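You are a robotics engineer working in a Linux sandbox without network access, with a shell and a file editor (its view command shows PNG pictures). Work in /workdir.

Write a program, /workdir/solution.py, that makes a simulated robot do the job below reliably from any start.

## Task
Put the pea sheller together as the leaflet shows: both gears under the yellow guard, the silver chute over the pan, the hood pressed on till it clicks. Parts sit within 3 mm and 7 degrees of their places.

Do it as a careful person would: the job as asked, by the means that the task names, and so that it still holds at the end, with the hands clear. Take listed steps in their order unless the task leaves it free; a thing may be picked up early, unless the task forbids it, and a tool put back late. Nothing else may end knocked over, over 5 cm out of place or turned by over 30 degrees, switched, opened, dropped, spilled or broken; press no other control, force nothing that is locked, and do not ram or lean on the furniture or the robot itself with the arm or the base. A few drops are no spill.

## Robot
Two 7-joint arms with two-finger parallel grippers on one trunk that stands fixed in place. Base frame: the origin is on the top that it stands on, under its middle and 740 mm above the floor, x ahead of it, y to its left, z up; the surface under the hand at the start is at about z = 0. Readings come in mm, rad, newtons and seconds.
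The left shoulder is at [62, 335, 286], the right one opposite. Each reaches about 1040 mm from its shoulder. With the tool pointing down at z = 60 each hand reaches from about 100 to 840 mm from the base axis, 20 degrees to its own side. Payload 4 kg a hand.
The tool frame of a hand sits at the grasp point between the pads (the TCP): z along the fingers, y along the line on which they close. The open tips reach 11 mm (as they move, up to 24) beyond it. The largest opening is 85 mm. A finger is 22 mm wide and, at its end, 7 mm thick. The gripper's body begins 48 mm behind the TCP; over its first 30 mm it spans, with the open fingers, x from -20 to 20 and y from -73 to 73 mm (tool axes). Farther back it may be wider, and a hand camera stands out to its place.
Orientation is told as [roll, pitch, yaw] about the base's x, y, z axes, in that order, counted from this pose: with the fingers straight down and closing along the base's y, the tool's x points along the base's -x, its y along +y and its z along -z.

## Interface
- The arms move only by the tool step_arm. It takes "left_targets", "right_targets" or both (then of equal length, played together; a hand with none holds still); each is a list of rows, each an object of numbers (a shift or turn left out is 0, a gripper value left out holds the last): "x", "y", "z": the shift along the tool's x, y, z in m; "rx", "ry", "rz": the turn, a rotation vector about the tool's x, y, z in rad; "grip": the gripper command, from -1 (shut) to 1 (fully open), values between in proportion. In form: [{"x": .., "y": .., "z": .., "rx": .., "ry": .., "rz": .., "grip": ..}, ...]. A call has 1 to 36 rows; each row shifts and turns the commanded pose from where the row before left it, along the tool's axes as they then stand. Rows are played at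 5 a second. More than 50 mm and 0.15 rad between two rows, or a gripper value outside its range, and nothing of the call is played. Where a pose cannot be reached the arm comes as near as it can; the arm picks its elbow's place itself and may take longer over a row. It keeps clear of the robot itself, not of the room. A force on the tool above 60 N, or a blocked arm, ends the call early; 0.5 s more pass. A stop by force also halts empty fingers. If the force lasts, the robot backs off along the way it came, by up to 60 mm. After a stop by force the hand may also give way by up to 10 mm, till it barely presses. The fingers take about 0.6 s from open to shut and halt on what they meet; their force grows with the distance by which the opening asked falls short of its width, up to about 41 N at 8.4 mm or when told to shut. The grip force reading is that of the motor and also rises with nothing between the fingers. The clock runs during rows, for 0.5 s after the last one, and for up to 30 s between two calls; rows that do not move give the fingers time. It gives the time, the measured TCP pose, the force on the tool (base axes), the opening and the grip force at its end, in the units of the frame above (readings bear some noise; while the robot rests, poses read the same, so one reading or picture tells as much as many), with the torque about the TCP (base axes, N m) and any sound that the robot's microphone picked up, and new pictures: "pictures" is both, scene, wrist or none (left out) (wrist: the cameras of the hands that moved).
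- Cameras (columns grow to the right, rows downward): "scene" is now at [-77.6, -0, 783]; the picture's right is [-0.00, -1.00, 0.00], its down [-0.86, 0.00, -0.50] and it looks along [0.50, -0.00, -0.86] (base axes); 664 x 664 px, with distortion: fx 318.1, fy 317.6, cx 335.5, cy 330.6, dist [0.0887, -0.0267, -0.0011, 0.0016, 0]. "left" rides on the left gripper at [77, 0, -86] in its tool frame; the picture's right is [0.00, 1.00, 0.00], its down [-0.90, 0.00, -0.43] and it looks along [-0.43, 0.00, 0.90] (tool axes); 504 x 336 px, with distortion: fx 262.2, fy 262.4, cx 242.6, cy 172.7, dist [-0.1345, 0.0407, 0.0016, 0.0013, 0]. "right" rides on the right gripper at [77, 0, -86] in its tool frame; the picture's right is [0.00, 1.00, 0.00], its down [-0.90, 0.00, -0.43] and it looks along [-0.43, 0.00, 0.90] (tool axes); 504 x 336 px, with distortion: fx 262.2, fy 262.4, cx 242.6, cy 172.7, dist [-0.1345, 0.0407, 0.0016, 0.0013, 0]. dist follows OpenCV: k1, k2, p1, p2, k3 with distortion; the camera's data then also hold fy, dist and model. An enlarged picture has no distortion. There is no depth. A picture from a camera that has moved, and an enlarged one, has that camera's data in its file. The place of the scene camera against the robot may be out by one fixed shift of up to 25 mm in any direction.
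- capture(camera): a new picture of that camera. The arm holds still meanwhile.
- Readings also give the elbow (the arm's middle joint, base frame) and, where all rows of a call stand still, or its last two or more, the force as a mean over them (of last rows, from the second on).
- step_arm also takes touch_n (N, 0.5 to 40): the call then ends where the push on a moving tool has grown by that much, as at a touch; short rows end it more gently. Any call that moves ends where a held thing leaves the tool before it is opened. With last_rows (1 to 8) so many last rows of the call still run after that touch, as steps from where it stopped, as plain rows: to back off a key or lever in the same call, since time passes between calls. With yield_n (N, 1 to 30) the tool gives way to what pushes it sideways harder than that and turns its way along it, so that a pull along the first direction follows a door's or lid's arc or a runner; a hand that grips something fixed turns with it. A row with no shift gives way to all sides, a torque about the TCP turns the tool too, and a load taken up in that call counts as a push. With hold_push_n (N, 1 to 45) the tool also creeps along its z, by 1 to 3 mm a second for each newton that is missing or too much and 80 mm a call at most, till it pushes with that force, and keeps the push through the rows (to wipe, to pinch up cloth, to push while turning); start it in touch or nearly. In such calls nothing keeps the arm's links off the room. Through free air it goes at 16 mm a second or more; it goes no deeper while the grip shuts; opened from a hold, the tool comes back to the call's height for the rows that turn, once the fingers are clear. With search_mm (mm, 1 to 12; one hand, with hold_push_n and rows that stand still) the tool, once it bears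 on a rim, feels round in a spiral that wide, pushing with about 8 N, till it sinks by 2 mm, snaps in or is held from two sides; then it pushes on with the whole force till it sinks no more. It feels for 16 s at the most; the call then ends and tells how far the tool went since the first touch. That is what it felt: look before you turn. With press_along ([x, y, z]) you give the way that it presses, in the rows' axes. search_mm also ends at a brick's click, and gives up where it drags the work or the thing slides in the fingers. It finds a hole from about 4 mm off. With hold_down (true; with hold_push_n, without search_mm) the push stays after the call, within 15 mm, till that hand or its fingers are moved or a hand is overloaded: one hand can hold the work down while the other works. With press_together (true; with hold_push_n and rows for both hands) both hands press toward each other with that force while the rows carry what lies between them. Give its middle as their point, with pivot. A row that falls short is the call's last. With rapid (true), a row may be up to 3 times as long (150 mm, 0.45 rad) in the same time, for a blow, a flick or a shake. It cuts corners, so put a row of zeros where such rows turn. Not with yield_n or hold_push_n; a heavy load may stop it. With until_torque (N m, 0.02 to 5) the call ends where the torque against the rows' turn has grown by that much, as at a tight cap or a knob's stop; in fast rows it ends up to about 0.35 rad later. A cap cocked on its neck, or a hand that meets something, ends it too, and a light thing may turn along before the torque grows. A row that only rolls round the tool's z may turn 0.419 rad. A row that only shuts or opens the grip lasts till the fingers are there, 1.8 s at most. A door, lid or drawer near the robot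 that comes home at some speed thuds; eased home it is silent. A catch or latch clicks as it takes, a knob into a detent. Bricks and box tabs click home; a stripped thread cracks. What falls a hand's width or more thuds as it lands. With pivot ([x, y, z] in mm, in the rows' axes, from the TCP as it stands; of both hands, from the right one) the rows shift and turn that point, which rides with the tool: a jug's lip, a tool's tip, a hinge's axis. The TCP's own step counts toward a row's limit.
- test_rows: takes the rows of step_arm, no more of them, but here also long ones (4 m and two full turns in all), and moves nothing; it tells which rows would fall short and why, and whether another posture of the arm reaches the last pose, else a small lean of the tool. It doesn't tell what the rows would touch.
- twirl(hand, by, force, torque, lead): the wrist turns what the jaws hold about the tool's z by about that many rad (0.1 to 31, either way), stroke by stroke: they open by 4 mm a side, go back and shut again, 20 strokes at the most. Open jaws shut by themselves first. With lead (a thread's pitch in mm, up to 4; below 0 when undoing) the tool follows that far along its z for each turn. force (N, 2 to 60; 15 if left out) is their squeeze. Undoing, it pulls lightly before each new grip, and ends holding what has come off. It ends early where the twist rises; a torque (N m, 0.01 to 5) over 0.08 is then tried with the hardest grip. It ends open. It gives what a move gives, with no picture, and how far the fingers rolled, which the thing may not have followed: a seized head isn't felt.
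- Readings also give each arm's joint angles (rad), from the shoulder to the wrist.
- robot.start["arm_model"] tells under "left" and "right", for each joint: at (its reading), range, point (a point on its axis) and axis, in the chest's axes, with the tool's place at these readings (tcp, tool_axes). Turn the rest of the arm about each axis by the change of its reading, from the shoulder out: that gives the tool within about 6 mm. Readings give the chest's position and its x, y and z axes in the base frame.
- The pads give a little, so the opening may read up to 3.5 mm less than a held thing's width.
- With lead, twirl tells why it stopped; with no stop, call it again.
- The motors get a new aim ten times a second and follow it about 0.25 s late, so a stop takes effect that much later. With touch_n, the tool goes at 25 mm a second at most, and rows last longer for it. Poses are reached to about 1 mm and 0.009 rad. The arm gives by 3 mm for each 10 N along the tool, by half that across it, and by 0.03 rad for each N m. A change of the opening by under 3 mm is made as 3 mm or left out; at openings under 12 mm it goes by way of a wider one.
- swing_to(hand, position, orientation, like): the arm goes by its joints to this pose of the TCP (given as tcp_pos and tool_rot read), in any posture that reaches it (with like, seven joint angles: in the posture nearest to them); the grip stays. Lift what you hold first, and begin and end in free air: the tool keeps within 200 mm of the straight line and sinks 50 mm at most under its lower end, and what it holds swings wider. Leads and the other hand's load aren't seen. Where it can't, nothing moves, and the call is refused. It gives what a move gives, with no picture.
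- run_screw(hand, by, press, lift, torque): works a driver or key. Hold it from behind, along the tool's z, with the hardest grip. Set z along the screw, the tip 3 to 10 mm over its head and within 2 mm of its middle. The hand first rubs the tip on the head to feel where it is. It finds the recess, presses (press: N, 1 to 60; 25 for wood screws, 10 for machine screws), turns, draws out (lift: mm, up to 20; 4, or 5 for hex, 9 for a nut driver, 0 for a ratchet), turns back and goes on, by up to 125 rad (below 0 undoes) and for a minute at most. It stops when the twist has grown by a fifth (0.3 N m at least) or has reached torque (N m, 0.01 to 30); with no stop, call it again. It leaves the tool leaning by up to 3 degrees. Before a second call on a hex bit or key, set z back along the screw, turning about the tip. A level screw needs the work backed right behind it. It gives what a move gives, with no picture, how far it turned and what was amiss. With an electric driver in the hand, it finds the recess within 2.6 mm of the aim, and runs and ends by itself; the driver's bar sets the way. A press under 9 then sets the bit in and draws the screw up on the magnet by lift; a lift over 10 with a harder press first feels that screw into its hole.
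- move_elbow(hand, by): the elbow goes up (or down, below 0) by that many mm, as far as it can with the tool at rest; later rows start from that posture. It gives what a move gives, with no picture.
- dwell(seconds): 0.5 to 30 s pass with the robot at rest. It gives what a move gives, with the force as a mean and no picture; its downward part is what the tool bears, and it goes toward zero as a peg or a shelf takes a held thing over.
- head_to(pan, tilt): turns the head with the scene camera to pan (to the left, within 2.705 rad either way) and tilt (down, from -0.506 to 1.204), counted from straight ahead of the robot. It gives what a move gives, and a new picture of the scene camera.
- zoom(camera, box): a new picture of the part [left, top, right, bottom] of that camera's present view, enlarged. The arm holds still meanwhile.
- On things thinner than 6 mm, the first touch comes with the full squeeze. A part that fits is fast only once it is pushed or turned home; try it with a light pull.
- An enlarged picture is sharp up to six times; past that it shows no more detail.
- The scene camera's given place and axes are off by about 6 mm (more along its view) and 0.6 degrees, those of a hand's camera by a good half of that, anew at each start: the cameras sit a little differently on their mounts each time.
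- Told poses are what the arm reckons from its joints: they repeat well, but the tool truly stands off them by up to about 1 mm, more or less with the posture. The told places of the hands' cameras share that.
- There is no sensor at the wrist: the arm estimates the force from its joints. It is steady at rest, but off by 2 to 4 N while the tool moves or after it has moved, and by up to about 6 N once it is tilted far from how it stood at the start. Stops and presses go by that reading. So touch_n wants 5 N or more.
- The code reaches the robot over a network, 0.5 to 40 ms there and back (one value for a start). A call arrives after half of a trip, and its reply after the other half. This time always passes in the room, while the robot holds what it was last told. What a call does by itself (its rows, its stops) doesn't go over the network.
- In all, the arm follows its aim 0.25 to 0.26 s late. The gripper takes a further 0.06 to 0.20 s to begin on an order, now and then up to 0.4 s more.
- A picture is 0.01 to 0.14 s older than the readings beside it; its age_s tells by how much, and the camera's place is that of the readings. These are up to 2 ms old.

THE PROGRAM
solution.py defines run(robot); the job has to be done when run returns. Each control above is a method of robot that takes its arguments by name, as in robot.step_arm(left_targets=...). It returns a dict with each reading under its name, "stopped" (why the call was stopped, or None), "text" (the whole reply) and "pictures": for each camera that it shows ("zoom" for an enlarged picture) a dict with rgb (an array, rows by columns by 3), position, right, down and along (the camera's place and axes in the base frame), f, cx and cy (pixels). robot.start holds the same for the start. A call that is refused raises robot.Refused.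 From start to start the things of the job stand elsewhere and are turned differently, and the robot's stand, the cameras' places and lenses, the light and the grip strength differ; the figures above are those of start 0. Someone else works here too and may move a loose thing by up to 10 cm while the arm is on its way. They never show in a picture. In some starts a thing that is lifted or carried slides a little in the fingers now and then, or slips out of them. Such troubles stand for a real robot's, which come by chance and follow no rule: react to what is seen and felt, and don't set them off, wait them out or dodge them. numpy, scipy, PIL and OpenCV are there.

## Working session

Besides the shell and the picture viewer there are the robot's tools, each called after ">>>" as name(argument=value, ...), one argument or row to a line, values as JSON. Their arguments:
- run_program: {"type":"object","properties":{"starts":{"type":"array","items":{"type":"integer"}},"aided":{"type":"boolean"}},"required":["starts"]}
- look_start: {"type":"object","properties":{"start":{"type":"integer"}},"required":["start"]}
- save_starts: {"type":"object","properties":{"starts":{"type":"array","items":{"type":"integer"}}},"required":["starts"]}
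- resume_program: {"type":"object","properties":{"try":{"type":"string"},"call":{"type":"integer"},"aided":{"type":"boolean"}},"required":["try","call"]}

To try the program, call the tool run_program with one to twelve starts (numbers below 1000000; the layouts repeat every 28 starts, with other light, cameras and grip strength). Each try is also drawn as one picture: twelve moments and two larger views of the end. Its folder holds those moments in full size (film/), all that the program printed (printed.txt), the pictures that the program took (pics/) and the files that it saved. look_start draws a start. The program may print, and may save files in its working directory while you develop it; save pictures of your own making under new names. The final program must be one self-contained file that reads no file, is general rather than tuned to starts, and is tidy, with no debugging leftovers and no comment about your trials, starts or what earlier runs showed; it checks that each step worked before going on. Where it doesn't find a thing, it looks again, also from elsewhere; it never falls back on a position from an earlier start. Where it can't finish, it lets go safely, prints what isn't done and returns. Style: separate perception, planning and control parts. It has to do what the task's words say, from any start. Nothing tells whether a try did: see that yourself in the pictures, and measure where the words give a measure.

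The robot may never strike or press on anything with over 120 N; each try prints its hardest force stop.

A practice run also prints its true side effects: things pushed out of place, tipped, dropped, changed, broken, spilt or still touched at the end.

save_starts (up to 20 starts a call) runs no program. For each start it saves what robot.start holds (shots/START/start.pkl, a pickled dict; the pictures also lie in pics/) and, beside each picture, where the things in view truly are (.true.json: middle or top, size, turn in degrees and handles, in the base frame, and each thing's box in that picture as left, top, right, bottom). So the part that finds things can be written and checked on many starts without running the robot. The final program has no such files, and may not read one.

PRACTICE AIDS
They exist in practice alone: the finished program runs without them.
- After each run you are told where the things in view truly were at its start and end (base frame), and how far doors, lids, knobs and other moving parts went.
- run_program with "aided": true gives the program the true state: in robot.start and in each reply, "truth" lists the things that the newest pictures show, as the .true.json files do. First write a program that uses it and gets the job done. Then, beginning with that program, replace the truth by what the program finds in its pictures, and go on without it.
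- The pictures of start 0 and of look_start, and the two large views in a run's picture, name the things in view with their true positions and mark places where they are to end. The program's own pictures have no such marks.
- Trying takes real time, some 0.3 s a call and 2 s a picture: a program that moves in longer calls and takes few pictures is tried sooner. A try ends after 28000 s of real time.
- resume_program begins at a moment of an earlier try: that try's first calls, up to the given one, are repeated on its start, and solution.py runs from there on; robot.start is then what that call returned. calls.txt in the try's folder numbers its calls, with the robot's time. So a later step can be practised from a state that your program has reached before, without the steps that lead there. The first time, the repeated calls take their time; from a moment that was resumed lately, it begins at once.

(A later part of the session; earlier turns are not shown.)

```bash
cd /workdir && sed -n 1,330p src/40_planning.py
```

```text
# =============================================================================================
# Planning: the arms' geometry, grasps and routes
# =============================================================================================

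HANDS = ('left', 'right')
TOOL_DOWN = np.diag([-1., 1., -1.])
LIMB_RADIUS = 48.0


@functools.cache
def draw_limb(length):
    angles = np.arange(8) * np.pi / 4
    return Shape([Prism(2, np.c_[np.cos(angles), np.sin(angles)] * (LIMB_RADIUS + 3), -40, length + 40)], 40)


class Chain:
    """The joints of one arm, from the robot's own model of it."""

    def __init__(self, model, chest):
        self.zero, self.limits = np.array(model['at']), np.array(model['range'])
        self.points, self.axes = apply(chest, model['point']), unit(np.array(model['axis']) @ chest[:3, :3].T)
        self.tool = chest @ pose(model['tcp'], Rotation.from_matrix(np.transpose(model['tool_axes'])).as_matrix())
        self.cross = np.array([np.cross(np.eye(3), axis) for axis in self.axes])
        self.shoulder = np.r_[self.points[0, :2], self.points[1, 2]]
        self.side = np.sign(self.shoulder[1])
        self.wrist = apply(inverse(self.tool), self.points[5])
        self.span = np.linalg.norm(np.diff(self.points[[1, 3, 5]], axis=0), axis=1).sum()
        self._postures = {}

    def forward(self, joints):
        """The tool's pose, and a point and the direction of each joint's axis."""
        angles = (joints - self.zero)[:, None, None]
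        links = np.tile(np.eye(4), (7, 1, 1))
        links[:, :3, :3] += np.sin(angles) * self.cross + (1 - np.cos(angles)) * self.cross @ self.cross
        links[:, :3, 3] = self.points - np.einsum('nij,nj->ni', links[:, :3, :3], self.points)
        for k in range(1, 7):
            links[k] = links[k - 1] @ links[k]
        points = np.einsum('nij,nj->ni', links[:, :3, :3], self.points) + links[:, :3, 3]
        return links[6] @ self.tool, points, np.einsum('nij,nj->ni', links[:, :3, :3], self.axes)

    def follow(self, joints, goal):
        """The joints after a short move to a pose, made with the least motion as the robot makes it;
        None if the pose is out of reach that way."""
        for _ in range(25):
            tool, points, axes = self.forward(joints)
            error = np.r_[(goal[:3, 3] - tool[:3, 3]) / 1000, cv2.Rodrigues(goal[:3, :3] @ tool[:3, :3].T)[0][:, 0]]
            if np.abs(error).max() < 5e-4:
                return joints
            jacobian = np.vstack([np.cross(axes, tool[:3, 3] - points).T / 1000, axes.T])
            for _ in range(2):
                step = jacobian.T @ np.linalg.solve(jacobian @ jacobian.T + 2e-5 * np.eye(6), error)
                stopped = np.where(step > 0, joints >= self.limits[:, 1], joints <= self.limits[:, 0])
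                if not stopped.any():
                    break
                jacobian[:, stopped] = 0
            joints = np.clip(joints + step * min(1, .12 / np.abs(step).max()), *self.limits.T)
        return None

    def bearing(self, point):
        """The angle from straight ahead at which a point lies from the shoulder, toward the other arm."""
        return -self.side * np.arctan2(*(point - self.shoulder)[1::-1])

    def posture(self, tool):
        """Joints, elbow up, that hold the hand at about a pose, however it is rolled; None if there are none."""
        key = (*np.round(tool[:3, 3] / 15), *np.round(tool[:3, 2] * 12))
        if key not in self._postures:
            plain = np.array([self.bearing(apply(tool, self.wrist)), .6, 0, 1.5, 0, 1, 0])
            axes = self.forward(plain)[0][:3, :3]
            self._postures[key] = self.follow(plain, pose(tool[:3, 3], rotation_between(axes[:, 2], tool[:3, 2]) @ axes))
        return self._postures[key]

    def roll_after(self, joints, spin, goal):
        """About where the last joint stands once the hand has gone to a goal, spinning so far about the upright."""
        swing = self.bearing(apply(goal, self.wrist)) - self.bearing(self.skeleton(joints)[3])
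        return joints[6] - swing - self.side * spin

    def slack(self, joints):
        """How far the joint that is nearest to its end still is from it."""
        return np.min(np.abs(joints[:, None] - self.limits))

    def skeleton(self, joints):
        """Foot, shoulder, elbow, wrist and the back of the hand."""
        tool, points, _ = self.forward(joints)
        return np.array([self.shoulder * (1, 1, 0), self.shoulder, points[3], points[5], apply(tool, -180 * Z)])

    def bodies(self, joints, width, blur):
        """The whole arm with its hand."""
        bones = self.skeleton(joints)
        limbs = [Body(draw_limb(round(np.linalg.norm(b - a), -1)), pose(a, rotation_between(Z, unit(b - a))), blur)
                 for a, b in zip(bones, bones[1:])]
        return limbs + [Body(draw_hand(round(width)), self.forward(joints)[0], blur)]


def thing_at(kind, at):
    return Thing(kind.shape, at, kind=kind)


def footprint(body):
    """The corners of the patch of table that a body covers."""
    corners = apply(body.pose, body.shape.verts)[:, :2]
    return list(corners[ConvexHull(corners).vertices])


def depth_within(sides, points):
    """How far the points lie inside a convex outline on the table."""
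    return -np.max(points[:, :2] @ sides[:, :2].T + sides[:, 2], axis=1)


class Bench:
    """What is known of the table and of the things on it."""

    def __init__(self, arms):
        self.frame = None
        self.loose, self.seated = [], []
        self.ground = []        # the corners of the frame and of the places from which parts were taken
        self.taken = []         # those parts, as they lay
        self._feet = [arm.chain.shoulder[:2] for arm in arms] + [np.array([-30, 0])]
        self._air = [point[:2] for arm in arms for joints in (arm.joints, arm.ready)
                     for point in arm.chain.skeleton(joints)]
        self._outlines = {}

    def outlines(self):
        """The outline of what is known to be table, and that of the space which is known to be free of walls."""
        key = (len(self.ground), *self.loose)
        if key not in self._outlines:
            used = self.ground + [corner for thing in self.loose if thing.kind is not LEAFLET
                                  for corner in footprint(thing)]
            around = [corner + 35 * way[:2] for corner in used for way in (X, -X, Y, -Y)]
            table = self._feet + used + [leaflet.centre[:2] for leaflet in self.known(LEAFLET)]
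            self._outlines = {key: (ConvexHull(table).equations, ConvexHull(self._air + around).equations)}
        return self._outlines[key]

    def within_table(self, points):
        return depth_within(self.outlines()[0], points)

    def overhang(self, points):
        return -depth_within(self.outlines()[1], points).min()

    def bodies(self, but=None):
        return [body for body in (self.frame, *self.loose, *self.seated) if body not in (None, but)]

    def add(self, kind, at):
        self.loose.append(thing_at(kind, at))

    def take(self, thing):
        self.loose.remove(thing)
        self.taken.append(thing)
        self.ground += footprint(thing)

    def known(self, kind):
        return [thing for thing in self.loose if thing.kind is kind]

    def missing(self, kind):
        return kind.count - sum(thing.kind is kind for thing in self.loose + self.seated)

    def seat(self, step):
        return self.frame.pose @ pose(step.seat)

    def sitter(self, step):
        """The thing in a step's seat, or None."""
        return next((thing for thing in self.seated if gap_between(thing.pose, self.seat(step)) < 1), None)

    def unseat(self, step, at):
        self.seated.remove(self.sitter(step))
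        self.add(step.kind, at)

    def on_board(self, points):
        local, board = apply(inverse(self.frame.pose), points), FRAME.shape
        return np.all((local[..., :2] > board.lo[:2]) & (local[..., :2] < board.hi[:2]), axis=-1)


@dataclass(eq=False)
class Grasp:
    pinch: Pinch
    closing: np.ndarray     # the tool's pose in the part's axes as the jaws begin to close
    held: np.ndarray        # the same once the part has turned square with the pads
    cost: float


@dataclass(eq=False)
class Laying:
    """A way to lay a held part down."""
    down: np.ndarray        # the side on which it comes to rest
    rest: np.ndarray        # its pose then
    release: np.ndarray     # its pose when it is let go, from which it may tip over into the other
    cost: float

    def moved(self, by):
        return replace(self, rest=by @ self.rest, release=by @ self.release)


@dataclass(eq=False)
class Load:
    kind: Kind
    grip: np.ndarray        # the part's pose in the tool's axes
    width: float


@dataclass(eq=False)
class Transfer:
    """How to bring a thing to its seat or, where that can't be done at once, to a better place on the table."""
    arm: object
    thing: Thing
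    grasp: Grasp
    opening: float
    path: list              # from where the hand is to where it looks at the thing
    lift: list              # the shifts by which it is raised from where it lies
    target: np.ndarray      # its pose when it is let go
    laying: Laying          # None if that is in its seat


def lean_of(tool):
    return np.arccos(np.clip(-tool[2, 2], -1, 1))


def awkwardness(lean):
    """A cost for a hand that leans; from an eighth of a turn on, the arm can do so in few places."""
    return 1.2 * abs(lean) + 12 * max(0, abs(lean) - .75) ** 2


def height_of(tool, width):
    """How high above the table the hand's lowest point is."""
    return tool[2, 3] + np.min(draw_hand(round(width)).verts @ tool[2, :3])


def manner_of(grasp):
    """How the hand is turned against the part, roughly."""
    return tuple(np.round(grasp.closing[:3, :3], 1).flat)


def either_way(amounts):
    return dict.fromkeys(sign * amount for amount in amounts for sign in SIDES)


def bites(kind, pinch, held):
    """Whether both pads get enough of a part."""
    x, y, z = apply(inverse(held), kind.shape.skin).T
    covered = (np.abs(x) < 11) & (z < tip_reach(pinch.width) - .5)
    least = 18 / (2 * kind.shape.step) ** 2
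    return all(np.sum(covered & (side * y > pinch.width / 2 - 2)) > least for side in SIDES)


@functools.cache
def grasps_of(kind, down):
    """All grasps of a part that lies with that side down, the easiest first."""
    down, grasps = np.array(down), []
    floor = np.max(kind.shape.verts @ down)
    for pinch in kind.pinches:
        cant = abs(pinch.axis @ down)
        if cant > .85:
            continue
        point = np.array(pinch.point, float)
        sink = unit(down - pinch.axis * (pinch.axis @ down))
        depths = list(dict.fromkeys(min(depth, floor - point @ down - 3.2) for depth in pinch.depths))
        for side, tilt, depth, slide in itertools.product(SIDES, np.radians(np.arange(-66, 67, 11)), depths,
                                                          either_way(pinch.slides)):
            across = side * pinch.axis
            ahead = np.cross(across, sink)
            along = sink * np.cos(tilt) + ahead * np.sin(tilt)
            tips = sink * (depth - 11 * abs(np.sin(tilt))) + ahead * (slide + 7 * np.sin(tilt))
            tips = point + (along * depth if pinch.radial else tips)
            held = pose(tips - along * tip_reach(pinch.width), np.c_[np.cross(across, along), across, along])
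            cost = pinch.cost + 2 * cant + awkwardness(tilt) + .35 * depths.index(depth) + .3 * np.sqrt(abs(slide))
            if height_of(kind.resting(down, 0, 0, 0) @ held, pinch.width) > 1.5 and bites(kind, pinch, held):
                grasps += [Grasp(pinch, turned_about(held, point, down * skew), held, cost + 3 * abs(skew))
                           for skew in either_way(pinch.skews)]
    return sorted(grasps, key=lambda grasp: grasp.cost)


def layings(kind, held, width, most_fall):
    """The ways to lay down a part that is held so, with its middle over the origin. Where the hand would have to
    lean far the part may be let go tilted, and where the hand can't get low enough it falls a little."""
    for down, rest in kind.rests:
        lean, way = lean_of(rest @ held), unit((rest @ held)[:3, 2] * (1, 1, 0))
        releases = [rest]
        if .8 < lean < 2 and len(kind.downs) > 2:
            edge, limit = kind.tipping(rest, way)
            releases.append(turned_about(rest, edge, np.cross(Z, way) * np.clip(limit - .35, 0, lean - .5)))
        for release in releases:
            tool, tilt = release @ held, angle_between(rest, release)
            fall = max(0, 2 - height_of(tool, width))
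            if lean_of(tool) < 1.2 and fall < most_fall:
                cost = awkwardness(lean_of(tool)) + 2 * abs(tool[2, 1]) + 2.5 * tilt + .3 * fall
                yield Laying(down, rest, shifted(release, Z * fall), cost - 8 * kind.readiness(down))


@functools.cache
def layings_after(kind, down, grasp):
    """The ways to lay a part down again after a grasp, with the same side down or with a readier one."""
    return [laying for laying in layings(kind, grasp.held, grasp.pinch.width, 3.5)
            if laying.down @ down > .99 or kind.readiness(laying.down) > kind.readiness(np.array(down)) + .3]


@functools.cache
def handiest(kind, down):
    """The few grasps, each with the hand turned differently, that best help a part on."""
    moves = sorted(((grasp.cost + laying.cost, grasp) for grasp in grasps_of(kind, down)
                    for laying in layings_after(kind, down, grasp)), key=lambda move: move[0])
    best = {}
    for cost, grasp in moves:
        if cost < moves[0][0] + 1:
            best.setdefault(manner_of(grasp), grasp)
    return list(best.values())[:4]


def spin_between(a, b):
    """The turn about the upright that takes one pose nearest to the other."""
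    change = b[:3, :3] @ a[:3, :3].T
    return np.arctan2(change[1, 0] - change[0, 1], change[0, 0] + change[1, 1])


def backed(tool, distance):
    return tool @ pose(-distance * Z)


def between(start, goal, longest, widest=.14):
    """Poses along the straight way to the goal, no more than so far and so wide apart."""
    count = int(np.ceil(max(1, gap_between(start, goal) / longest, angle_between(start, goal) / widest)))
    return [part_way(start, goal, share) for share in np.arange(1, count + 1) / count]


def crossing(corners, start, goal, spin):
    """Waypoints along a line through the corners, on which the tool spins about the upright as it tilts."""
    tilt = rotvec_of(start[:3, :3].T @ turn(-Z * spin) @ goal[:3, :3])
    lengths = np.cumsum(np.r_[0, np.linalg.norm(np.diff(corners, axis=0), axis=1) + 1])
    knots = lengths / lengths[-1]
    count = max(1, int(np.ceil((abs(spin) + np.linalg.norm(tilt)) / .8)))
    return [pose([np.interp(share, knots, column) for column in np.transpose(corners)],
```

```bash
cd /workdir && sed -n 330,640p src/40_planning.py
```

```text
    return [pose([np.interp(share, knots, column) for column in np.transpose(corners)],
                 turn(Z * spin * share) @ start[:3, :3] @ turn(tilt * share))
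            for share in np.unique(np.round(np.r_[knots, np.arange(count) / count], 3))]


@functools.cache
def feelers(shape, most):
    """Points that stand for a shape in tests for collisions."""
    return np.vstack([shape.verts, thinned(shape.points, most), thinned(shape.skin, most)])


def hand_points(width, load, most):
    points = feelers(draw_hand(round(width)), most)
    return np.vstack([points, apply(load.grip, feelers(load.kind.shape, most))]) if load else points


LOOK_BACK = 90.0        # how far short of a grasp the hand stops to look
ELBOW_ROOM = 130.0      # from how far off a neighbour may be in the way of a grasp
HOVER = 14.0            # how far above the mouth of its seat a part is looked at


class Planner:
    """Finds grasps and routes that keep clear of all that is known. 'confirm' asks the robot about a path."""

    def __init__(self, arms, bench, confirm):
        self.arms, self.bench, self.confirm = arms, bench, confirm

    def obstacles(self, arm, but=None, parked=True):
        """All that an arm has to keep clear of, with the other arm parked or where it now is."""
        other, = (other for other in self.arms if other is not arm)
        return self.bench.bodies(but) + (other.parked if parked else other.bodies()) + [Body(HEAD_POST, np.eye(4))]

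    @staticmethod
    def hand_clearance(tool, width, obstacles, load=None, most=1500):
        points = apply(tool, hand_points(width, load, most))
        lo, hi = points.min(0), points.max(0)
        return min([lo[2], 20.0] + [body.clearance(points) for body in obstacles if body.near(lo - 20, hi + 20)])

    def limbs_clear(self, arm, joints, obstacles):
        bones = arm.chain.skeleton(joints)[1:]
        balls = np.vstack([np.linspace(a, b, 8) for a, b in zip(bones, bones[1:])])[2:]
        lo, hi = balls.min(0) - 80, balls.max(0) + 80
        overhang = self.bench.overhang(bones)
        return (lo[2] > -15 and (overhang < 70 or overhang < self.bench.overhang(arm.chain.skeleton(arm.joints)) + 10)
                and all(body.clearance(balls, LIMB_RADIUS) > 8 for body in obstacles if body.near(lo, hi)))

    def can_hold(self, arm, tool, obstacles):
        """Whether the arm, elbow up, has room to hold its hand at a pose."""
        joints = arm.chain.posture(tool)
        return joints is not None and self.limbs_clear(arm, joints, obstacles)

    def trace(self, arm, joints, waypoints, obstacles, width=None, load=None, margin=0.0):
        """The joints after a path, or None if it is out of reach or blocked. Without a width the hand isn't tested."""
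        for start, goal in zip(waypoints, waypoints[1:]):
            for tool in between(start, goal, 30, .15):
                slack, joints = arm.chain.slack(joints), arm.chain.follow(joints, tool)
                if joints is None or arm.chain.slack(joints) < .03 < slack or not self.limbs_clear(arm, joints, obstacles):
                    return None
                if width is not None and self.hand_clearance(tool, width, obstacles + [arm.foot], load, 150) < margin:
                    return None
        return joints

    def routes(self, arm, joints, start, goal, obstacles, width, load=None):
        """Ways through free air, each with the joints at its end: up, across and down, the lowest first."""
        if gap_between(start, goal) < 45 and angle_between(start, goal) < .5:
            end = self.trace(arm, joints, [start, goal], obstacles, width, None, 1)
            if end is not None:
                yield [goal], end
        hang = max(-np.min(hand_points(width, load, 150) @ tool[2, :3]) for tool in (start, goal))
        spin = spin_between(start, goal)
        spins = sorted((spin, spin - np.copysign(2 * np.pi, spin)),
                       key=lambda turning: abs(arm.chain.roll_after(joints, turning, goal)) // 2.8 + abs(turning) / 7)
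        for turning, detour, height in itertools.product(spins, (False, True), (105, 172, 290, 45)):
            if abs(arm.chain.roll_after(joints, turning, goal)) > 3.9:
                continue
            up, over = (shifted(tool, Z * max(0, height + hang - tool[2, 3])) for tool in (start, goal))
            hub = np.r_[350, .3 * arm.chain.shoulder[1], max(up[2, 3], over[2, 3])]
            across = crossing([up[:3, 3]] + [hub] * detour + [over[:3, 3]], start, goal, turning)
            end = self.trace(arm, joints, [start, up], obstacles)
            if end is not None:
                end = self.trace(arm, end, across, obstacles, width, load, 15)
            if end is not None:
                end = self.trace(arm, end, [over, goal], obstacles, width, load, 2)
            if end is not None and np.all(np.abs(end[::2]) < arm.chain.limits[::2, 1] - .15):
                yield across + [goal], end

    def route(self, arm, goal):
        """A way from where the hand is to a pose, or None."""
        obstacles = self.obstacles(arm, parked=False)
        for path, _ in self.routes(arm, arm.joints, arm.tool, goal, obstacles, arm.width, arm.load):
            if self.confirm(arm, path):
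                return path
        return None

    def way_back(self, arm):
        """A way home that begins by going back along the hand's trail, raised clear of things; or None."""
        obstacles, path, joints = self.obstacles(arm, parked=False), [arm.tool], arm.joints
        for past in arm.trail[::-1][:20]:
            for raised in (shifted(past, Z * rise) for rise in (0, 30, 70, 130)):
                end = self.trace(arm, joints, [path[-1], raised], obstacles, arm.width, arm.load, 8)
                if end is not None:
                    path, joints = path + [raised], end
                    for onward, _ in self.routes(arm, joints, raised, arm.home, obstacles, arm.width, arm.load):
                        if self.confirm(arm, path[1:] + onward):
                            return path[1:] + onward
                    break
        return None

    def way_out(self, arm):
        """A straight way to where the joints can swing freely back to their usual posture, or None."""
        obstacles = self.obstacles(arm, parked=False)
        for rise, share in itertools.product((220, 140, 70, 0), (0, .3)):
            up = shifted(arm.tool, Z * rise)
            path = [up, shifted(up, (arm.home - up)[:3, 3] * share)]
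            joints = self.trace(arm, arm.joints, [arm.tool] + path, obstacles)
            if joints is not None and self.confirm(arm, path) and all(
                    self.limbs_clear(arm, posture, obstacles)
                    and self.hand_clearance(arm.chain.forward(posture)[0], arm.width, obstacles, arm.load, 150) > 15
                    for posture in np.linspace(joints, arm.ready, 25)):
                return path
        return None

    @staticmethod
    def strain(arm, tool):
        """A cost for a pose that rises toward the ends of the arm's reach."""
        reach = np.linalg.norm(apply(tool, arm.chain.wrist) - arm.chain.shoulder)
        if not 258 < reach < arm.chain.span - 8:
            return np.inf
        return reach / 1500 + max(0, 310 - reach) / 100 + max(0, reach - arm.chain.span + 50) / 40

    def opening_for(self, arm, thing, grasp):
        """How wide to open for a grasp, or None if there is no room for it."""
        obstacles = self.obstacles(arm, thing)
        tool, width = thing.pose @ grasp.closing, grasp.pinch.width
        if not self.can_hold(arm, tool, obstacles):
            return None
        obstacles.append(arm.foot)
        askew = angle_between(grasp.closing, grasp.held)
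        if self.hand_clearance(tool, width, obstacles) < 1.5:
            return None
        if askew > .05:
            squared = apply(tool @ inverse(grasp.held), feelers(thing.shape, 150))
            if min(body.clearance(squared) for body in obstacles) < 2:
                return None
        for spare, margin in ((22, 2.5), (14, 2.5), (8, 1.5)):
            opening = min(85, width + spare + 40 * askew)
            ways = (tool, backed(tool, 25), backed(tool, 55), shifted(tool, 30 * Z), shifted(tool, 70 * Z))
            if (self.hand_clearance(tool, opening, [thing]) > 1.5
                    and all(self.hand_clearance(at, opening, obstacles) > margin for at in ways)):
                return opening
        return None

    def picks(self, things):
        """All grasps of these things that are within reach, with their costs."""
        for thing in things:
            down, thing.pose = thing.kind.down_of(thing.pose)
            for grasp, arm in itertools.product(grasps_of(thing.kind, tuple(down)), self.arms):
                tool = thing.pose @ grasp.closing
                cost = grasp.cost + self.strain(arm, tool) + .08 * abs(spin_between(arm.tool, tool))
                if cost < np.inf:
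                    at_hand = gap_between(arm.tool, backed(tool, LOOK_BACK)) < 30
                    yield cost - .4 * at_hand, arm, thing, grasp

    def seat_poses(self, step):
        return [self.bench.seat(step) @ way for way in step.turns]

    def can_seat(self, arm, step, target, held, width, margin=1.9):
        """Whether the hand has room to set a part at its seat and to let go of it."""
        tool = shifted(target @ held, Z * step.drop)
        obstacles = [self.bench.frame, *self.bench.seated]
        return (self.strain(arm, tool) < np.inf
                and all(self.hand_clearance(shifted(tool, Z * up), width + spare, obstacles) > margin
                        for up, spare in ((0, 0), (0, 8), (12, 8), (30, 8))))

    def lift(self, tool, load, obstacles):
        """Shifts that raise a load clear: straight up or, from under an overhang, sideways first; or None."""
        def clearance(shift):
            return self.hand_clearance(shifted(tool, shift), load.width, obstacles, load, 300)
        least = min(1, clearance(5 * Z)) - 1
        for reach, angle in [(0, 0), *itertools.product((15, 35), np.arange(8) * np.pi / 4)]:
            aside = turn(Z * angle) @ (reach, 0, 5)
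            if all(clearance(aside + Z * rise) > least + reach / 15 for rise in (0, 20, 40, 65, 90)):
                return [5 * Z, aside] * bool(reach) + [aside + 20 * Z]
        return None

    def carry(self, arm, thing, grasp, opening, target, hover, laying=None):
        """A transfer by this grasp, if the arm can make all of it."""
        tool, load = thing.pose @ grasp.closing, Load(thing.kind, inverse(grasp.held), grasp.pinch.width)
        end, others = target @ grasp.held, self.obstacles(arm, thing)
        lift = self.can_hold(arm, end, others) and self.lift(tool, load, others)
        if not lift:
            return None
        look, lifted, above = backed(tool, LOOK_BACK), shifted(tool, lift[-1]), shifted(end, Z * hover)
        for path, joints in itertools.islice(self.routes(arm, arm.joints, arm.tool, look, others + [thing], opening), 2):
            joints = self.trace(arm, joints, [look, tool, lifted], others)
            if joints is None:
                continue
            for onward, last in itertools.islice(self.routes(arm, joints, lifted, above, others, load.width, load), 2):
                if (self.trace(arm, last, [above, end], others) is not None
                        and self.confirm(arm, path + [tool] + onward + [end])):
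                    return Transfer(arm, thing, grasp, opening, path, lift, target, laying)
        return None

    def first_of(self, options, attempt):
        """What 'attempt' makes of the cheapest option that has room at both ends. An option is a cost, an arm, a
        thing, a grasp and an aim; after one has failed, those that only hold the part a little differently are left."""
        opening_for, failed = functools.cache(self.opening_for), set()
        for _, arm, thing, grasp, aim in sorted(options, key=lambda option: option[0]):
            manner = (arm, thing, id(getattr(aim, 'rest', aim)), manner_of(grasp))
            opening = manner not in failed and opening_for(arm, thing, grasp)
            transfer = opening and attempt(arm, thing, grasp, opening, aim)
            if transfer:
                return transfer
            if opening and transfer is None:
                failed.add(manner)
        return None

    def direct(self, step, picks):
        """A transfer straight into the frame."""
        def attempt(arm, thing, grasp, opening, target):
            return (self.can_seat(arm, step, target, grasp.held, grasp.pinch.width)
                    and self.carry(arm, thing, grasp, opening, target, step.mouth + HOVER - step.seat[2]))
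        options = []
        for (cost, arm, thing, grasp), target in itertools.product(picks, self.seat_poses(step)):
            tool = target @ grasp.held
            if lean_of(tool) < step.lean:
                cost += lean_of(tool) + self.strain(arm, tool) + .08 * abs(spin_between(thing.pose @ grasp.held, tool))
                options += [(cost, arm, thing, grasp, target)] * int(cost < np.inf)
        return self.first_of(options, attempt)

    def can_take(self, kind, down, at, obstacles):
        """Whether a part that lies at a pose has plenty of room for one of its handiest grasps."""
        tools = [(at @ grasp.held, min(85, grasp.pinch.width + 30)) for grasp in handiest(kind, tuple(down))]
        return any(self.hand_clearance(shifted(tool, 6 * Z), width, obstacles, most=150) > 7
                   and any(self.strain(arm, tool) < .6 and self.can_hold(arm, tool, [self.bench.frame])
                           for arm in self.arms) for tool, width in tools)

    def spots(self, arm, load, laying, near, but=None, away_from=None):
        """That way to lay a load down, moved to each free place on the table where the hand can do so and the part
        can be taken again, unlike any where it has lain before. The roomy places come first."""
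        kind, held, width = load.kind, inverse(load.grip), min(85, load.width + 20)
        grid = np.stack(np.meshgrid(np.arange(140, 720, 35), np.arange(-600, 500, 35)), axis=-1).reshape(-1, 2)
        reach = np.min([np.linalg.norm(grid - other.chain.shoulder[:2], axis=1) for other in self.arms], axis=0)
        grid = grid[(self.bench.within_table(grid) > 15) & (reach > 270) & (reach < 650)]
        if away_from:
            grid = grid[np.linalg.norm(grid - away_from.centre[:2], axis=1) > ELBOW_ROOM + kind.shape.radius]
        others = self.obstacles(arm, but)
        obstacles = others + [arm.foot]
        former = [thing.pose for thing in self.bench.taken + [but] if thing and thing.kind is kind]
        for room, (x, y) in itertools.product((18, 6), grid[np.argsort(np.linalg.norm(grid - near[:2, 3], axis=1))]):
            if min(body.clearance(np.array([(x, y, 10.)]), 18) for body in obstacles) < room:
                continue
            spots = [laying.moved(planar(x, y, yaw)) for yaw in np.arange(12) * np.pi / 6]
            for spot in sorted(spots, key=lambda spot: angle_between(spot.release @ held, near)):
                points, tool = apply(spot.rest, feelers(kind.shape, 150)), spot.release @ held
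                if (self.strain(arm, tool) < .6 and self.bench.within_table(points).min() > room - 18
                        and all(gap_between(spot.rest, at) > 60 or angle_between(spot.rest, at) > .7 for at in former)
                        and self.can_hold(arm, tool, others)
                        and min(body.clearance(points) for body in obstacles) > room
                        and self.hand_clearance(backed(tool, 30), width, obstacles, most=150) > room / 2
                        and self.hand_clearance(shifted(tool, 4 * Z), width, obstacles, most=150) > 3
                        and self.can_take(kind, spot.down, spot.rest, obstacles)):
                    yield spot

    def indirect(self, picks, away_from=None):
        """A transfer to a place on the table from which the part is easier to take, turned upright if it isn't."""
        def attempt(arm, thing, grasp, opening, laying):
            load = Load(thing.kind, inverse(grasp.held), grasp.pinch.width)
            spots = self.spots(arm, load, laying, thing.pose @ grasp.closing, thing, away_from)
            transfers = (self.carry(arm, thing, grasp, opening, spot.release, 25, spot)
                         for spot in itertools.islice(spots, 0, 12, 3))
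            return next(filter(None, transfers), None)
        options = []
        for thing, group in itertools.groupby(picks, lambda pick: pick[2]):
            down = tuple(thing.kind.down_of(thing.pose)[0])
            options += [(cost + laying.cost, arm, thing, grasp, laying) for cost, arm, _, grasp in group
                        for laying in layings_after(thing.kind, down, grasp)]
        return self.first_of(options, attempt)

    def way_down(self, arm):
        """A way for a hand to lay down what it holds, or None."""
        load = arm.load
        ways = layings(load.kind, inverse(load.grip), load.width, 20)
        for laying in sorted(ways, key=lambda laying: laying.cost):
            for spot in itertools.islice(self.spots(arm, load, laying, arm.tool), 0, 60, 3):
                if self.route(arm, shifted(spot.release @ inverse(load.grip), 25 * Z)):
                    return spot
        return None

    def transfer(self, step, things):
        picks = list(self.picks(things))
        return self.direct(step, picks) or self.indirect(picks)

    def clearing(self, thing, neighbours):
        """A transfer that takes one of these neighbours away from a thing that is hemmed in, the nearest first."""
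        points = apply(thing.pose, feelers(thing.shape, 150))
        for other in sorted(neighbours, key=lambda other: np.linalg.norm(points - other.centre, axis=1).min()):
            transfer = self.indirect(self.picks([other]), thing)
            if transfer:
                return transfer
        return None

    @staticmethod
    def lookouts(arm, target, distance, bearings):
        """Poses from which the hand's camera looks at a point, turned by these angles from its shoulder's line."""
        toward = np.arctan2(*(target - arm.chain.shoulder)[1::-1])
        for bearing, tilt in bearings:
            tool = pose(rotation=turn(Z * (toward + bearing * arm.chain.side)) @ TOOL_DOWN @ turn(Y * tilt))
            yield shifted(tool, target - apply(tool @ arm.mount, distance * Z))
```

```bash
cd /workdir && cat src/50_control.py
```

```text
# =============================================================================================
# Control: the arms and the cameras
# =============================================================================================

def tool_pose(position, angles):
    return pose(position, Rotation.from_euler('xyz', angles).as_matrix() @ TOOL_DOWN)


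def camera_pose(picture):
    axes = np.c_[picture['right'], picture['down'], picture['along']]
    return pose(picture['position'], Rotation.from_matrix(axes).as_matrix())


class Arm:
    """One arm: what was last read of it, and what it holds."""

    def __init__(self, name, start):
        self.name = name
        self.chain = Chain(start['arm_model'][name], pose(start['chest position'], np.transpose(start['chest axes'])))
        self.ready = np.array([.1, .1, 0, 1.1, 0, 1.65, 1.57])
        self.home = self.chain.forward(self.ready)[0]
        self.parked = self.chain.bodies(self.ready, 85, 8)
        self.foot = self.parked[0]
        self.load = None
        self.trail = []             # the waypoints that the hand has passed since it was last at home
        self.bias = np.zeros(3)     # from where the joints say that the tool is, to where it is
        self.read(start)
        self.aim = self.tool
        self.mount = inverse(self.tool) @ camera_pose(start['pictures'][name])

    def read(self, reply):
        self.tool = tool_pose(self.bias + reply[f'{self.name}_tcp_pos'], reply[f'{self.name}_tool_rot'])
        self.joints = np.array(reply[f'{self.name}_joint angles'], float)
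        self.width = float(np.clip(reply[f'{self.name}_gripper_width'], 0, 85))
        self.force = np.array(reply[f'{self.name}_force'], float)
        self._bodies = None

    def sent_to(self, aim):
        """Keep track of the commanded pose, from which rows count. It isn't told, but each call ends close to it."""
        close = gap_between(aim, self.tool) < 2.5 and angle_between(aim, self.tool) < .025
        self.aim = part_way(aim, self.tool, .15 if close else 1)

    def correct(self, shift):
        """From now on, take the tool to be that far across the table from where it was thought to be."""
        shift = shift * (1, 1, 0)
        self.bias, self.tool, self.aim = self.bias + shift, shifted(self.tool, shift), shifted(self.aim, shift)

    @property
    def at_home(self):
        return gap_between(self.tool, self.home) < 15

    def bodies(self):
        self._bodies = self._bodies or self.chain.bodies(self.joints, self.width, 8)
        return self._bodies

    def hand(self):
        return Body(draw_hand(round(self.load.width if self.load else self.width)), self.tool, .8)

    def held(self):
        return Body(self.load.kind.shape, self.tool @ self.load.grip, 1)


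class Rig:
    """The robot's controls, in poses instead of rows."""

    def __init__(self, robot):
        self.robot = robot
        self.arms = [Arm(name, robot.start) for name in HANDS]
        self.heard = ''

    def call(self, control, **arguments):
        reply = getattr(self.robot, control)(**arguments)
        for arm in self.arms:
            if f'{arm.name}_tcp_pos' in reply:
                arm.read(reply)
        self.heard += str(reply.get('heard') or '')
        return reply

    @staticmethod
    def rows(start, poses):
        steps = [inverse(a) @ b for a, b in zip([start] + poses, poses)]
        return [dict(zip(('x', 'y', 'z', 'rx', 'ry', 'rz'), map(float, np.r_[step[:3, 3] / 1000, rotvec_of(step)])))
                for step in steps]

    def reaches(self, arm, waypoints):
        """Whether the robot says that the arm can follow a path once the other one is parked."""
        try:
            reply = self.robot.test_rows(**{f'{arm.name}_targets': self.rows(arm.aim, waypoints[:36])})
        except self.robot.Refused:
            return False
        in_the_way = 'other arm' in reply['text'] and not all(other.at_home for other in self.arms if other is not arm)
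        return in_the_way or 'fall short' not in reply['text']

    def play(self, arm, poses, **options):
        """Go through the poses, one a row; whether that ended unhindered."""
        for first in range(0, len(poses), 36):
            batch = poses[first:first + 36]
            stopped = self.call('step_arm', **{f'{arm.name}_targets': self.rows(arm.aim, batch)}, **options)['stopped']
            arm.sent_to(arm.tool if stopped else batch[-1])
            if stopped:
                return False
        return True

    def travel(self, arm, waypoints, stride=47):
        """Go along straight lines through free air, halting at corners; whether the hand got there."""
        poses, ends = [], [arm.aim] + waypoints
        arm.trail = ends[:-1] if arm.at_home else arm.trail + ends[:-1]
        for index, (start, goal) in enumerate(zip(ends, waypoints)):
            if gap_between(start, goal) > .02 or angle_between(start, goal) > .001:
                poses += between(start, goal, stride)
                onward = ends[min(index + 2, len(waypoints))] - goal
                if gap_between(start, goal) > 8 and unit((goal - start)[:3, 3]) @ unit(onward[:3, 3]) < .8:
                    poses.append(goal)
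        return (self.play(arm, poses or waypoints[-1:])
                and gap_between(arm.tool, waypoints[-1]) < 6 and angle_between(arm.tool, waypoints[-1]) < .05)

    def settle(self, arm):
        """Swing the joints back to their usual posture, with the hand at home."""
        angles = Rotation.from_matrix(arm.home[:3, :3] @ TOOL_DOWN.T).as_euler('xyz')
        with contextlib.suppress(self.robot.Refused):
            self.call('swing_to', hand=arm.name, position=(arm.home[:3, 3] - arm.bias).tolist(),
                      orientation=angles.tolist(), like=arm.ready.tolist())
            arm.sent_to(arm.home)

    def feel(self, arm, goal, stride, touch):
        """Go slowly to a pose, and stop if the push on the tool grows by 'touch' newtons."""
        return self.play(arm, between(arm.aim, goal, stride), touch_n=touch)

    def set_jaws(self, arm, width):
        self.call('step_arm', **{f'{arm.name}_targets': [{'grip': float(np.clip(width / 42.5 - 1, -1, 1))}]})

    def open_to(self, arm, width):
        if abs(arm.width - width) > 3:
            self.set_jaws(arm, width)

    def probe(self, arm):
        """With a part caught on a rim, feel round in a spiral until it sinks."""
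        self.call('step_arm', **{f'{arm.name}_targets': [{'z': 0.0}] * 5}, hold_push_n=12, search_mm=4,
                  press_along=(-arm.tool[2, :3]).tolist())
        arm.sent_to(arm.tool)

    def press(self, arm, newtons):
        """Push along the tool with that force. The arm gives, so the commanded pose then lies well past the tool."""
        self.call('step_arm', **{f'{arm.name}_targets': [{'z': 0.0}] * 12}, hold_push_n=newtons)
        arm.sent_to(arm.tool)

    def heard_click(self):
        return 'click' in self.heard or 'snap' in self.heard


class Cameras:
    """Takes enlarged pictures, with each camera's pose corrected by what has been learnt of its error."""

    def __init__(self, rig, bench):
        self.rig, self.bench = rig, bench
        self.lenses = rig.robot.start['pictures']
        self.errors = {name: np.eye(4) for name in self.lenses}

    def frame_of(self, name, camera, points):
        """The box in a camera's plain picture that holds these points."""
        lens = self.lenses[name]
        local = apply(inverse(camera @ self.errors[name]), points)
        flat = np.clip(local[:, :2] / np.maximum(local[:, 2:], 1), -1.1, 1.1)
        squared = np.sum(flat ** 2, axis=1, keepdims=True)
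        first, second = lens.get('dist', (0, 0))[:2]
        pixels = flat * (1 + first * squared + second * squared ** 2) * lens['f'] + (lens['cx'], lens['cy'])
        size = np.array(lens['rgb'].shape[1::-1])
        lo, hi = np.clip(pixels.min(0), 0, size), np.clip(pixels.max(0), 0, size)
        extent = size * np.clip(np.max((hi - lo) / size), .22, 1)
        corner = np.clip((lo + hi - extent) / 2, 0, size - extent)
        return corner, extent

    def take(self, name, corner, extent, hiders):
        size = np.tile(self.lenses[name]['rgb'].shape[1::-1], 2)
        frame = np.clip(np.r_[corner, corner + extent], 0, size)
        picture = self.rig.call('zoom', camera=name, box=[int(side) for side in frame])['pictures']['zoom']
        bias = sum(arm.bias for arm in self.rig.arms if arm.name == name)
        return View(picture['rgb'], picture['f'], (picture['cx'], picture['cy']),
                    shifted(camera_pose(picture), bias) @ self.errors[name], hiders)

    def tiled(self, name, corner, extent, hiders):
        return stitched([self.take(name, corner + extent / 2 * np.array(tile) - 4, extent / 2 + 8, hiders)
                         for tile in itertools.product((0, 1), repeat=2)])

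    def robot_bodies(self, but=None):
        return [Body(HEAD_POST, np.eye(4), 4)] + [body for arm in self.rig.arms if arm is not but for body in arm.bodies()]

    def overview(self):
        """The whole table, as the scene camera sees it."""
        corners = np.array([(x, y, 0) for x in (-40, 1090) for y in (-560, 520)])
        return self.tiled('scene', *self.frame_of('scene', camera_pose(self.lenses['scene']), corners), self.robot_bodies())

    def all_round(self, arm):
        """All that a hand's camera sees."""
        size = np.array(self.lenses[arm.name]['rgb'].shape[1::-1])
        return self.tiled(arm.name, np.zeros(2), size, self.robot_bodies(arm) + [arm.foot, arm.hand()])

    def close_up(self, arm, points, margin, but=None):
        """The space round these points, as a hand's camera sees it."""
        around = (np.asarray(points)[:, None] + margin * np.vstack([np.eye(3), -np.eye(3)])).reshape(-1, 3)
        hiders = [arm.hand(), Body(HEAD_POST, np.eye(4), 2), arm.foot, *self.bench.bodies(but)]
        return self.take(arm.name, *self.frame_of(arm.name, arm.tool @ arm.mount, around), hiders)
```

```bash
cd /workdir && sed -n 1,270p src/60_job.py
```

```text
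# =============================================================================================
# The job
# =============================================================================================

class Setback(Exception):
    """Something went wrong that another attempt may mend."""


class Stuck(Exception):
    """The job can't go on."""


class Mover:
    """Takes the hands from place to place, and notices when that fails."""

    def __init__(self, rig, planner):
        self.rig, self.planner = rig, planner
        self.fall = None        # where a part was last lost from the fingers

    def check_load(self, arm):
        if arm.load and arm.width < arm.load.width - 4.2:
            name, arm.load, self.fall = arm.load.kind.name, None, arm.tool[:3, 3]
            raise Setback(f'the {name} slipped out of the fingers')

    def follow(self, arm, path, stride=47):
        arrived = self.rig.travel(arm, path, stride)
        self.check_load(arm)
        if not arrived:
            raise Setback(f'the {arm.name} hand fell short of where it was sent')

    def try_going(self, arm, goals):
        """Go to the first of these poses to which there is a way; that pose, or None."""
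        for goal in goals:
            path = self.planner.route(arm, goal)
            if path:
                self.follow(arm, path)
                return goal
        return None

    def go(self, arm, *goals):
        """Go to one of these poses, if need be by way of home; that pose."""
        goal = self.try_going(arm, goals)
        if goal is None and not arm.at_home:
            self.park(arm)
            goal = self.try_going(arm, goals)
        if goal is None:
            raise Setback(f'the {arm.name} hand has no clear way')
        return goal

    def park(self, arm):
        if arm.at_home:
            return
        path = self.planner.route(arm, arm.home) or self.planner.way_out(arm) or self.planner.way_back(arm)
        if not path:
            raise Setback(f'the {arm.name} hand has no clear way home')
        self.follow(arm, path)
        if not arm.at_home or np.abs(arm.joints - arm.ready).max() > .6:
            self.rig.settle(arm)
            self.check_load(arm)

    def clear_way_for(self, arm):
        for other in self.rig.arms:
            if other is not arm:
                self.park(other)


class Scout:
    """Finds out where things are, and keeps the bench's record of them true."""

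    def __init__(self, mover, cameras, bench):
        self.mover, self.planner, self.arms = mover, mover.planner, mover.rig.arms
        self.cameras, self.bench = cameras, bench
        self.calibrated = []
        self.mirages = []       # the kind and the place of each sighting that a closer look disproved

    def in_reach(self, points):
        reach = np.min([np.linalg.norm(points[:, :2] - arm.chain.shoulder[:2], axis=1) for arm in self.arms], axis=0)
        return (reach < 1080) & (points[:, 0] > -80)

    def overview(self):
        for arm in self.arms:
            self.mover.park(arm)
        return self.cameras.overview()

    def first_views(self):
        """The table as the head sees it, and then as each hand does from high above."""
        yield self.overview()
        for arm in self.arms:
            self.mover.clear_way_for(arm)
            ahead = np.array([450, .3 * arm.chain.shoulder[1], 0])
            if self.mover.try_going(arm, self.planner.lookouts(arm, ahead, 520, [(1.6, 0), (.4, 0)])) is not None:
                yield self.cameras.all_round(arm)

    def find_frame(self):
        for view in self.first_views():
            self.find_leaflet(view)
            for frame in discover(view, {FRAME: 1}, lambda kind, points: self.in_reach(points)):
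                self.bench.frame = Body(FRAME.shape, planar(*frame.pose[:2, 3], yaw_of(frame.pose)))
                self.bench.ground += footprint(self.bench.frame)
                return True
        raise Setback('the frame is not in sight')

    def find_leaflet(self, view):
        at = discover_leaflet(view, self.in_reach)
        if at is not None:
            self.bench.loose = [thing for thing in self.bench.loose if thing.kind is not LEAFLET]
            self.bench.loose.append(Thing(LEAFLET.shape, planar(*at[:2, 3], yaw_of(at)), 8, LEAFLET))

    def calibrate(self, arm):
        """Look at the frame from all sides, to learn where it is and how the hand's camera sits on its mount."""
        frame, views = self.bench.frame, []
        self.mover.clear_way_for(arm)
        for bearing, tilt in ((.5, 0), (1.6, .3), (2.7, -.2), (3.8, .1)):
            bearings = itertools.product((bearing, bearing - .35, bearing + .35), (tilt, tilt - .3, tilt + .3))
            if self.mover.try_going(arm, self.planner.lookouts(arm, apply(frame.pose, 75 * Z), 290, bearings)) is None:
                continue
            views.append(self.cameras.close_up(arm, [apply(frame.pose, 70 * Z)], 135, but=frame))
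            if not self.calibrated and len(views) == 1:
                seen = locate_near(views[0], FRAME, frame.pose, 50)
                if seen.score < SURE:
                    views.clear()
                    continue
                correction = planar(*seen.pose[:2, 3], yaw_of(seen.pose)) @ inverse(frame.pose)
                for body in self.bench.bodies():
                    body.pose = correction @ body.pose
        spread = (2, 2, .3, .002, .002, .003) if self.calibrated else (6, 6, .3, .002, .002, .03)
        at, error, score = calibrate(views, frame.pose, spread) if len(views) > 1 else (None, None, 0)
        if score < SURE:
            raise Setback(f"the {arm.name} hand's camera could not be checked against the frame")
        self.cameras.errors[arm.name] = self.cameras.errors[arm.name] @ error
        if not self.calibrated:
            frame.pose = at
        arm.correct((frame.pose - at)[:3, 3])
        self.calibrated.append(arm)
        return True

    def correct_overview(self, view):
        """Correct the scene camera's pose by where it shows the frame."""
        frame = self.bench.frame.pose
        view.hiders += self.bench.seated
        seen = locate_near(view, FRAME, frame, 50)
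        if seen.score > SURE - .15:
            error = inverse(view.camera) @ frame @ inverse(seen.pose) @ view.camera
            self.cameras.errors['scene'] = self.cameras.errors['scene'] @ error
            view.camera = view.camera @ error
        view.hiders.append(Body(FRAME.shape, frame, 2))

    def take_stock(self, view):
        """Check the known things against a view, and look in it for those that are missing."""
        fixed, things, claims = view.hiders, list(self.bench.loose), []
        for thing in things:
            view.hiders = fixed + [other for other in things if other is not thing]
            seen = thing.kind is not LEAFLET and refine(view, thing.shape, thing.pose, lying_spread(thing.kind), 3)
            if seen and seen.shown > .6:
                self.bench.loose.remove(thing)
                if seen.score > SURE - .08:
                    claims.append((thing.kind, replace(seen, pose=thing.pose, score=seen.score + .08)))
        view.hiders = fixed + [Body(thing.shape, thing.pose, max(4, thing.blur)) for thing in self.bench.loose]
        for kinds in ((REST,), PARTS):
            self.look_for(view, kinds, claims=[claim for claim in claims if claim[0] in kinds])

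    def look_for(self, view, kinds, floor=0.0, **options):
        def allowed(kind, points):
            fooled = sum(np.linalg.norm(points[:, :2] - spot[:2], axis=1) < 25
                         for other, spot in self.mirages if other is kind)
            return (fooled < 2) & self.in_reach(points) & (self.bench.on_board(points) == (floor > 0))
        for thing in discover(view, {kind: self.bench.missing(kind) for kind in kinds}, allowed, floor, **options):
            self.bench.add(thing.kind, thing.pose)

    def survey(self):
        view = self.overview()
        self.correct_overview(view)
        self.find_leaflet(view)
        self.take_stock(view)
        return view

    def search(self, view, kinds, looks):
        """Find the missing parts of these kinds, lying in any way: in an overview, and then with the hands'
        cameras, first at hidden places and where one fell."""
        grid = np.stack(np.meshgrid(np.arange(0, 1060, 30.), np.arange(-600, 500, 30.), 20.), axis=-1).reshape(-1, 3)
        grid = grid[self.in_reach(grid) & (self.bench.within_table(grid) > -110)]
        grid = grid[[min(body.clearance(point[None]) for body in view.hiders) > 0 for point in grid]]
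        need = np.where(view.shows(grid), .1, 1)
        if self.mover.fall is not None:
            need *= .05 + np.exp(-np.sum((grid - self.mover.fall)[:, :2] ** 2, axis=1) / 220 ** 2)
        for looks_left in range(looks, -1, -1):
            for floor in (0, BOARD_TOP):
                self.look_for(view, kinds, floor, anyhow=True)
            if not any(self.bench.missing(kind) for kind in kinds):
                return
            if looks_left:
                arm, seen = self.go_looking(grid, need)
                need[seen] *= .15
                view = self.cameras.all_round(arm)
                view.hiders += [self.bench.frame, *self.bench.seated]
                self.take_stock(view)
        self.mirages.clear()

    def go_looking(self, grid, need):
        """Take a hand to where it sees the most of the points that need a look; the arm, and those points."""
        options, bodies = [], self.bench.bodies() + [Body(HEAD_POST, np.eye(4))] + [arm.foot for arm in self.arms]
        for arm, target in itertools.product(self.arms, thinned(grid[need > .5 * need.max()], 12)):
            for tool in self.planner.lookouts(arm, target, 330, [(.4, 0), (1.6, 0), (3.1, 0), (3.1, .6)]):
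                local = apply(inverse(tool @ arm.mount), grid)
                seen = np.all(np.abs(local[:, :2]) < local[:, 2:] * (.75, .45), axis=1) & (local[:, 2] < 520)
                if self.planner.strain(arm, tool) < np.inf and seen.any():
                    seen[seen] = in_sight(grid[seen], apply(tool, arm.mount[:3, 3]), bodies)
                    options.append((need[seen].sum(), arm, tool, seen))
        for _, arm, tool, seen in sorted(options, key=lambda option: -option[0]):
            self.mover.clear_way_for(arm)
            if self.mover.try_going(arm, [tool]) is not None:
                return arm, seen
        raise Setback('there is nowhere left to look from')

    def look_closely(self, arm, thing):
        """Find a thing exactly, from a hand that stands before it."""
        kind = thing.kind
        view = self.cameras.close_up(arm, apply(thing.pose, kind.shape.verts), 24, but=thing)
        seen = locate_near(view, kind, thing.pose, 20)
        if seen.score < SURE + .08 or not kind.lies_ready(seen.pose):
            other = locate_lying(view, kind, thing.centre, 24, kind.downs, BOARD_TOP * self.bench.on_board(thing.centre))
            seen = max(seen, other, key=lambda sighting: likelihood(kind, sighting))
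        if seen.score < SURE:
            self.bench.loose.remove(thing)
            self.mirages.append((kind, thing.centre))
            raise Setback(f'the {kind.name} is not where it was seen')
        thing.pose = seen.pose

    def check_grip(self, arm, also=()):
        """See how the part sits in the fingers; the view in which that was seen, with some other points."""
        load = arm.load
        view = self.cameras.close_up(arm, np.vstack([apply(arm.held().pose, load.kind.shape.verts), *also]), 14)
        seen = locate_held(view, load.kind, arm.tool, load.grip)
        if seen.score < SURE - .1:
            raise Setback(f'the {load.kind.name} is not seen in the fingers')
        load.grip = inverse(arm.tool) @ seen.pose
        view.hiders.append(arm.held())
        return view

    def check_aim(self, arm, step):
        """See the held part and its seat in one picture, and correct the arm's reckoning by it."""
        frame = self.bench.frame
        seat = apply(frame.pose, step.seat)
        view = self.check_grip(arm, [seat + 45 * way for way in (X, -X, Y, -Y)])
        view.hiders.remove(frame)
        seen = refine(view, FRAME.shape, frame.pose, (1.5, 1.5, .4, .002, .002, .003), 2.6)
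        if seen.shown > .1 and seen.score > SURE * ramp(seen.shown, .05, .3):
            arm.correct(seat - apply(seen.pose, step.seat))

    def face(self, arm, points, but=None):
        """Take a hand to where its camera sees the most of these points."""
        bodies, bearings = self.bench.bodies(but), itertools.product(np.arange(8) * np.pi / 4, (0, .35, -.35))
        tools = self.planner.lookouts(arm, points.mean(0), 230, bearings)
        self.mover.clear_way_for(arm)
        self.mover.go(arm, *sorted(tools, key=lambda at: -in_sight(points, apply(at, arm.mount[:3, 3]), bodies).sum()))

    def inspect(self, thing):
        """Find a thing and its neighbours exactly, with whichever hand gets a view of them."""
        for arm in sorted(self.arms, key=lambda arm: abs(np.linalg.norm(thing.centre - arm.chain.shoulder) - 600)):
            try:
                self.face(arm, apply(thing.pose, thinned(thing.shape.points, 150)), but=thing)
            except Setback:
                continue
            self.look_closely(arm, thing)
            view = self.cameras.close_up(arm, [thing.centre], ELBOW_ROOM)
            for other in self.bench.loose:
                if other.kind is not LEAFLET and 0 < np.linalg.norm(other.centre - thing.centre) < ELBOW_ROOM:
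                    view.hiders.remove(other)
```

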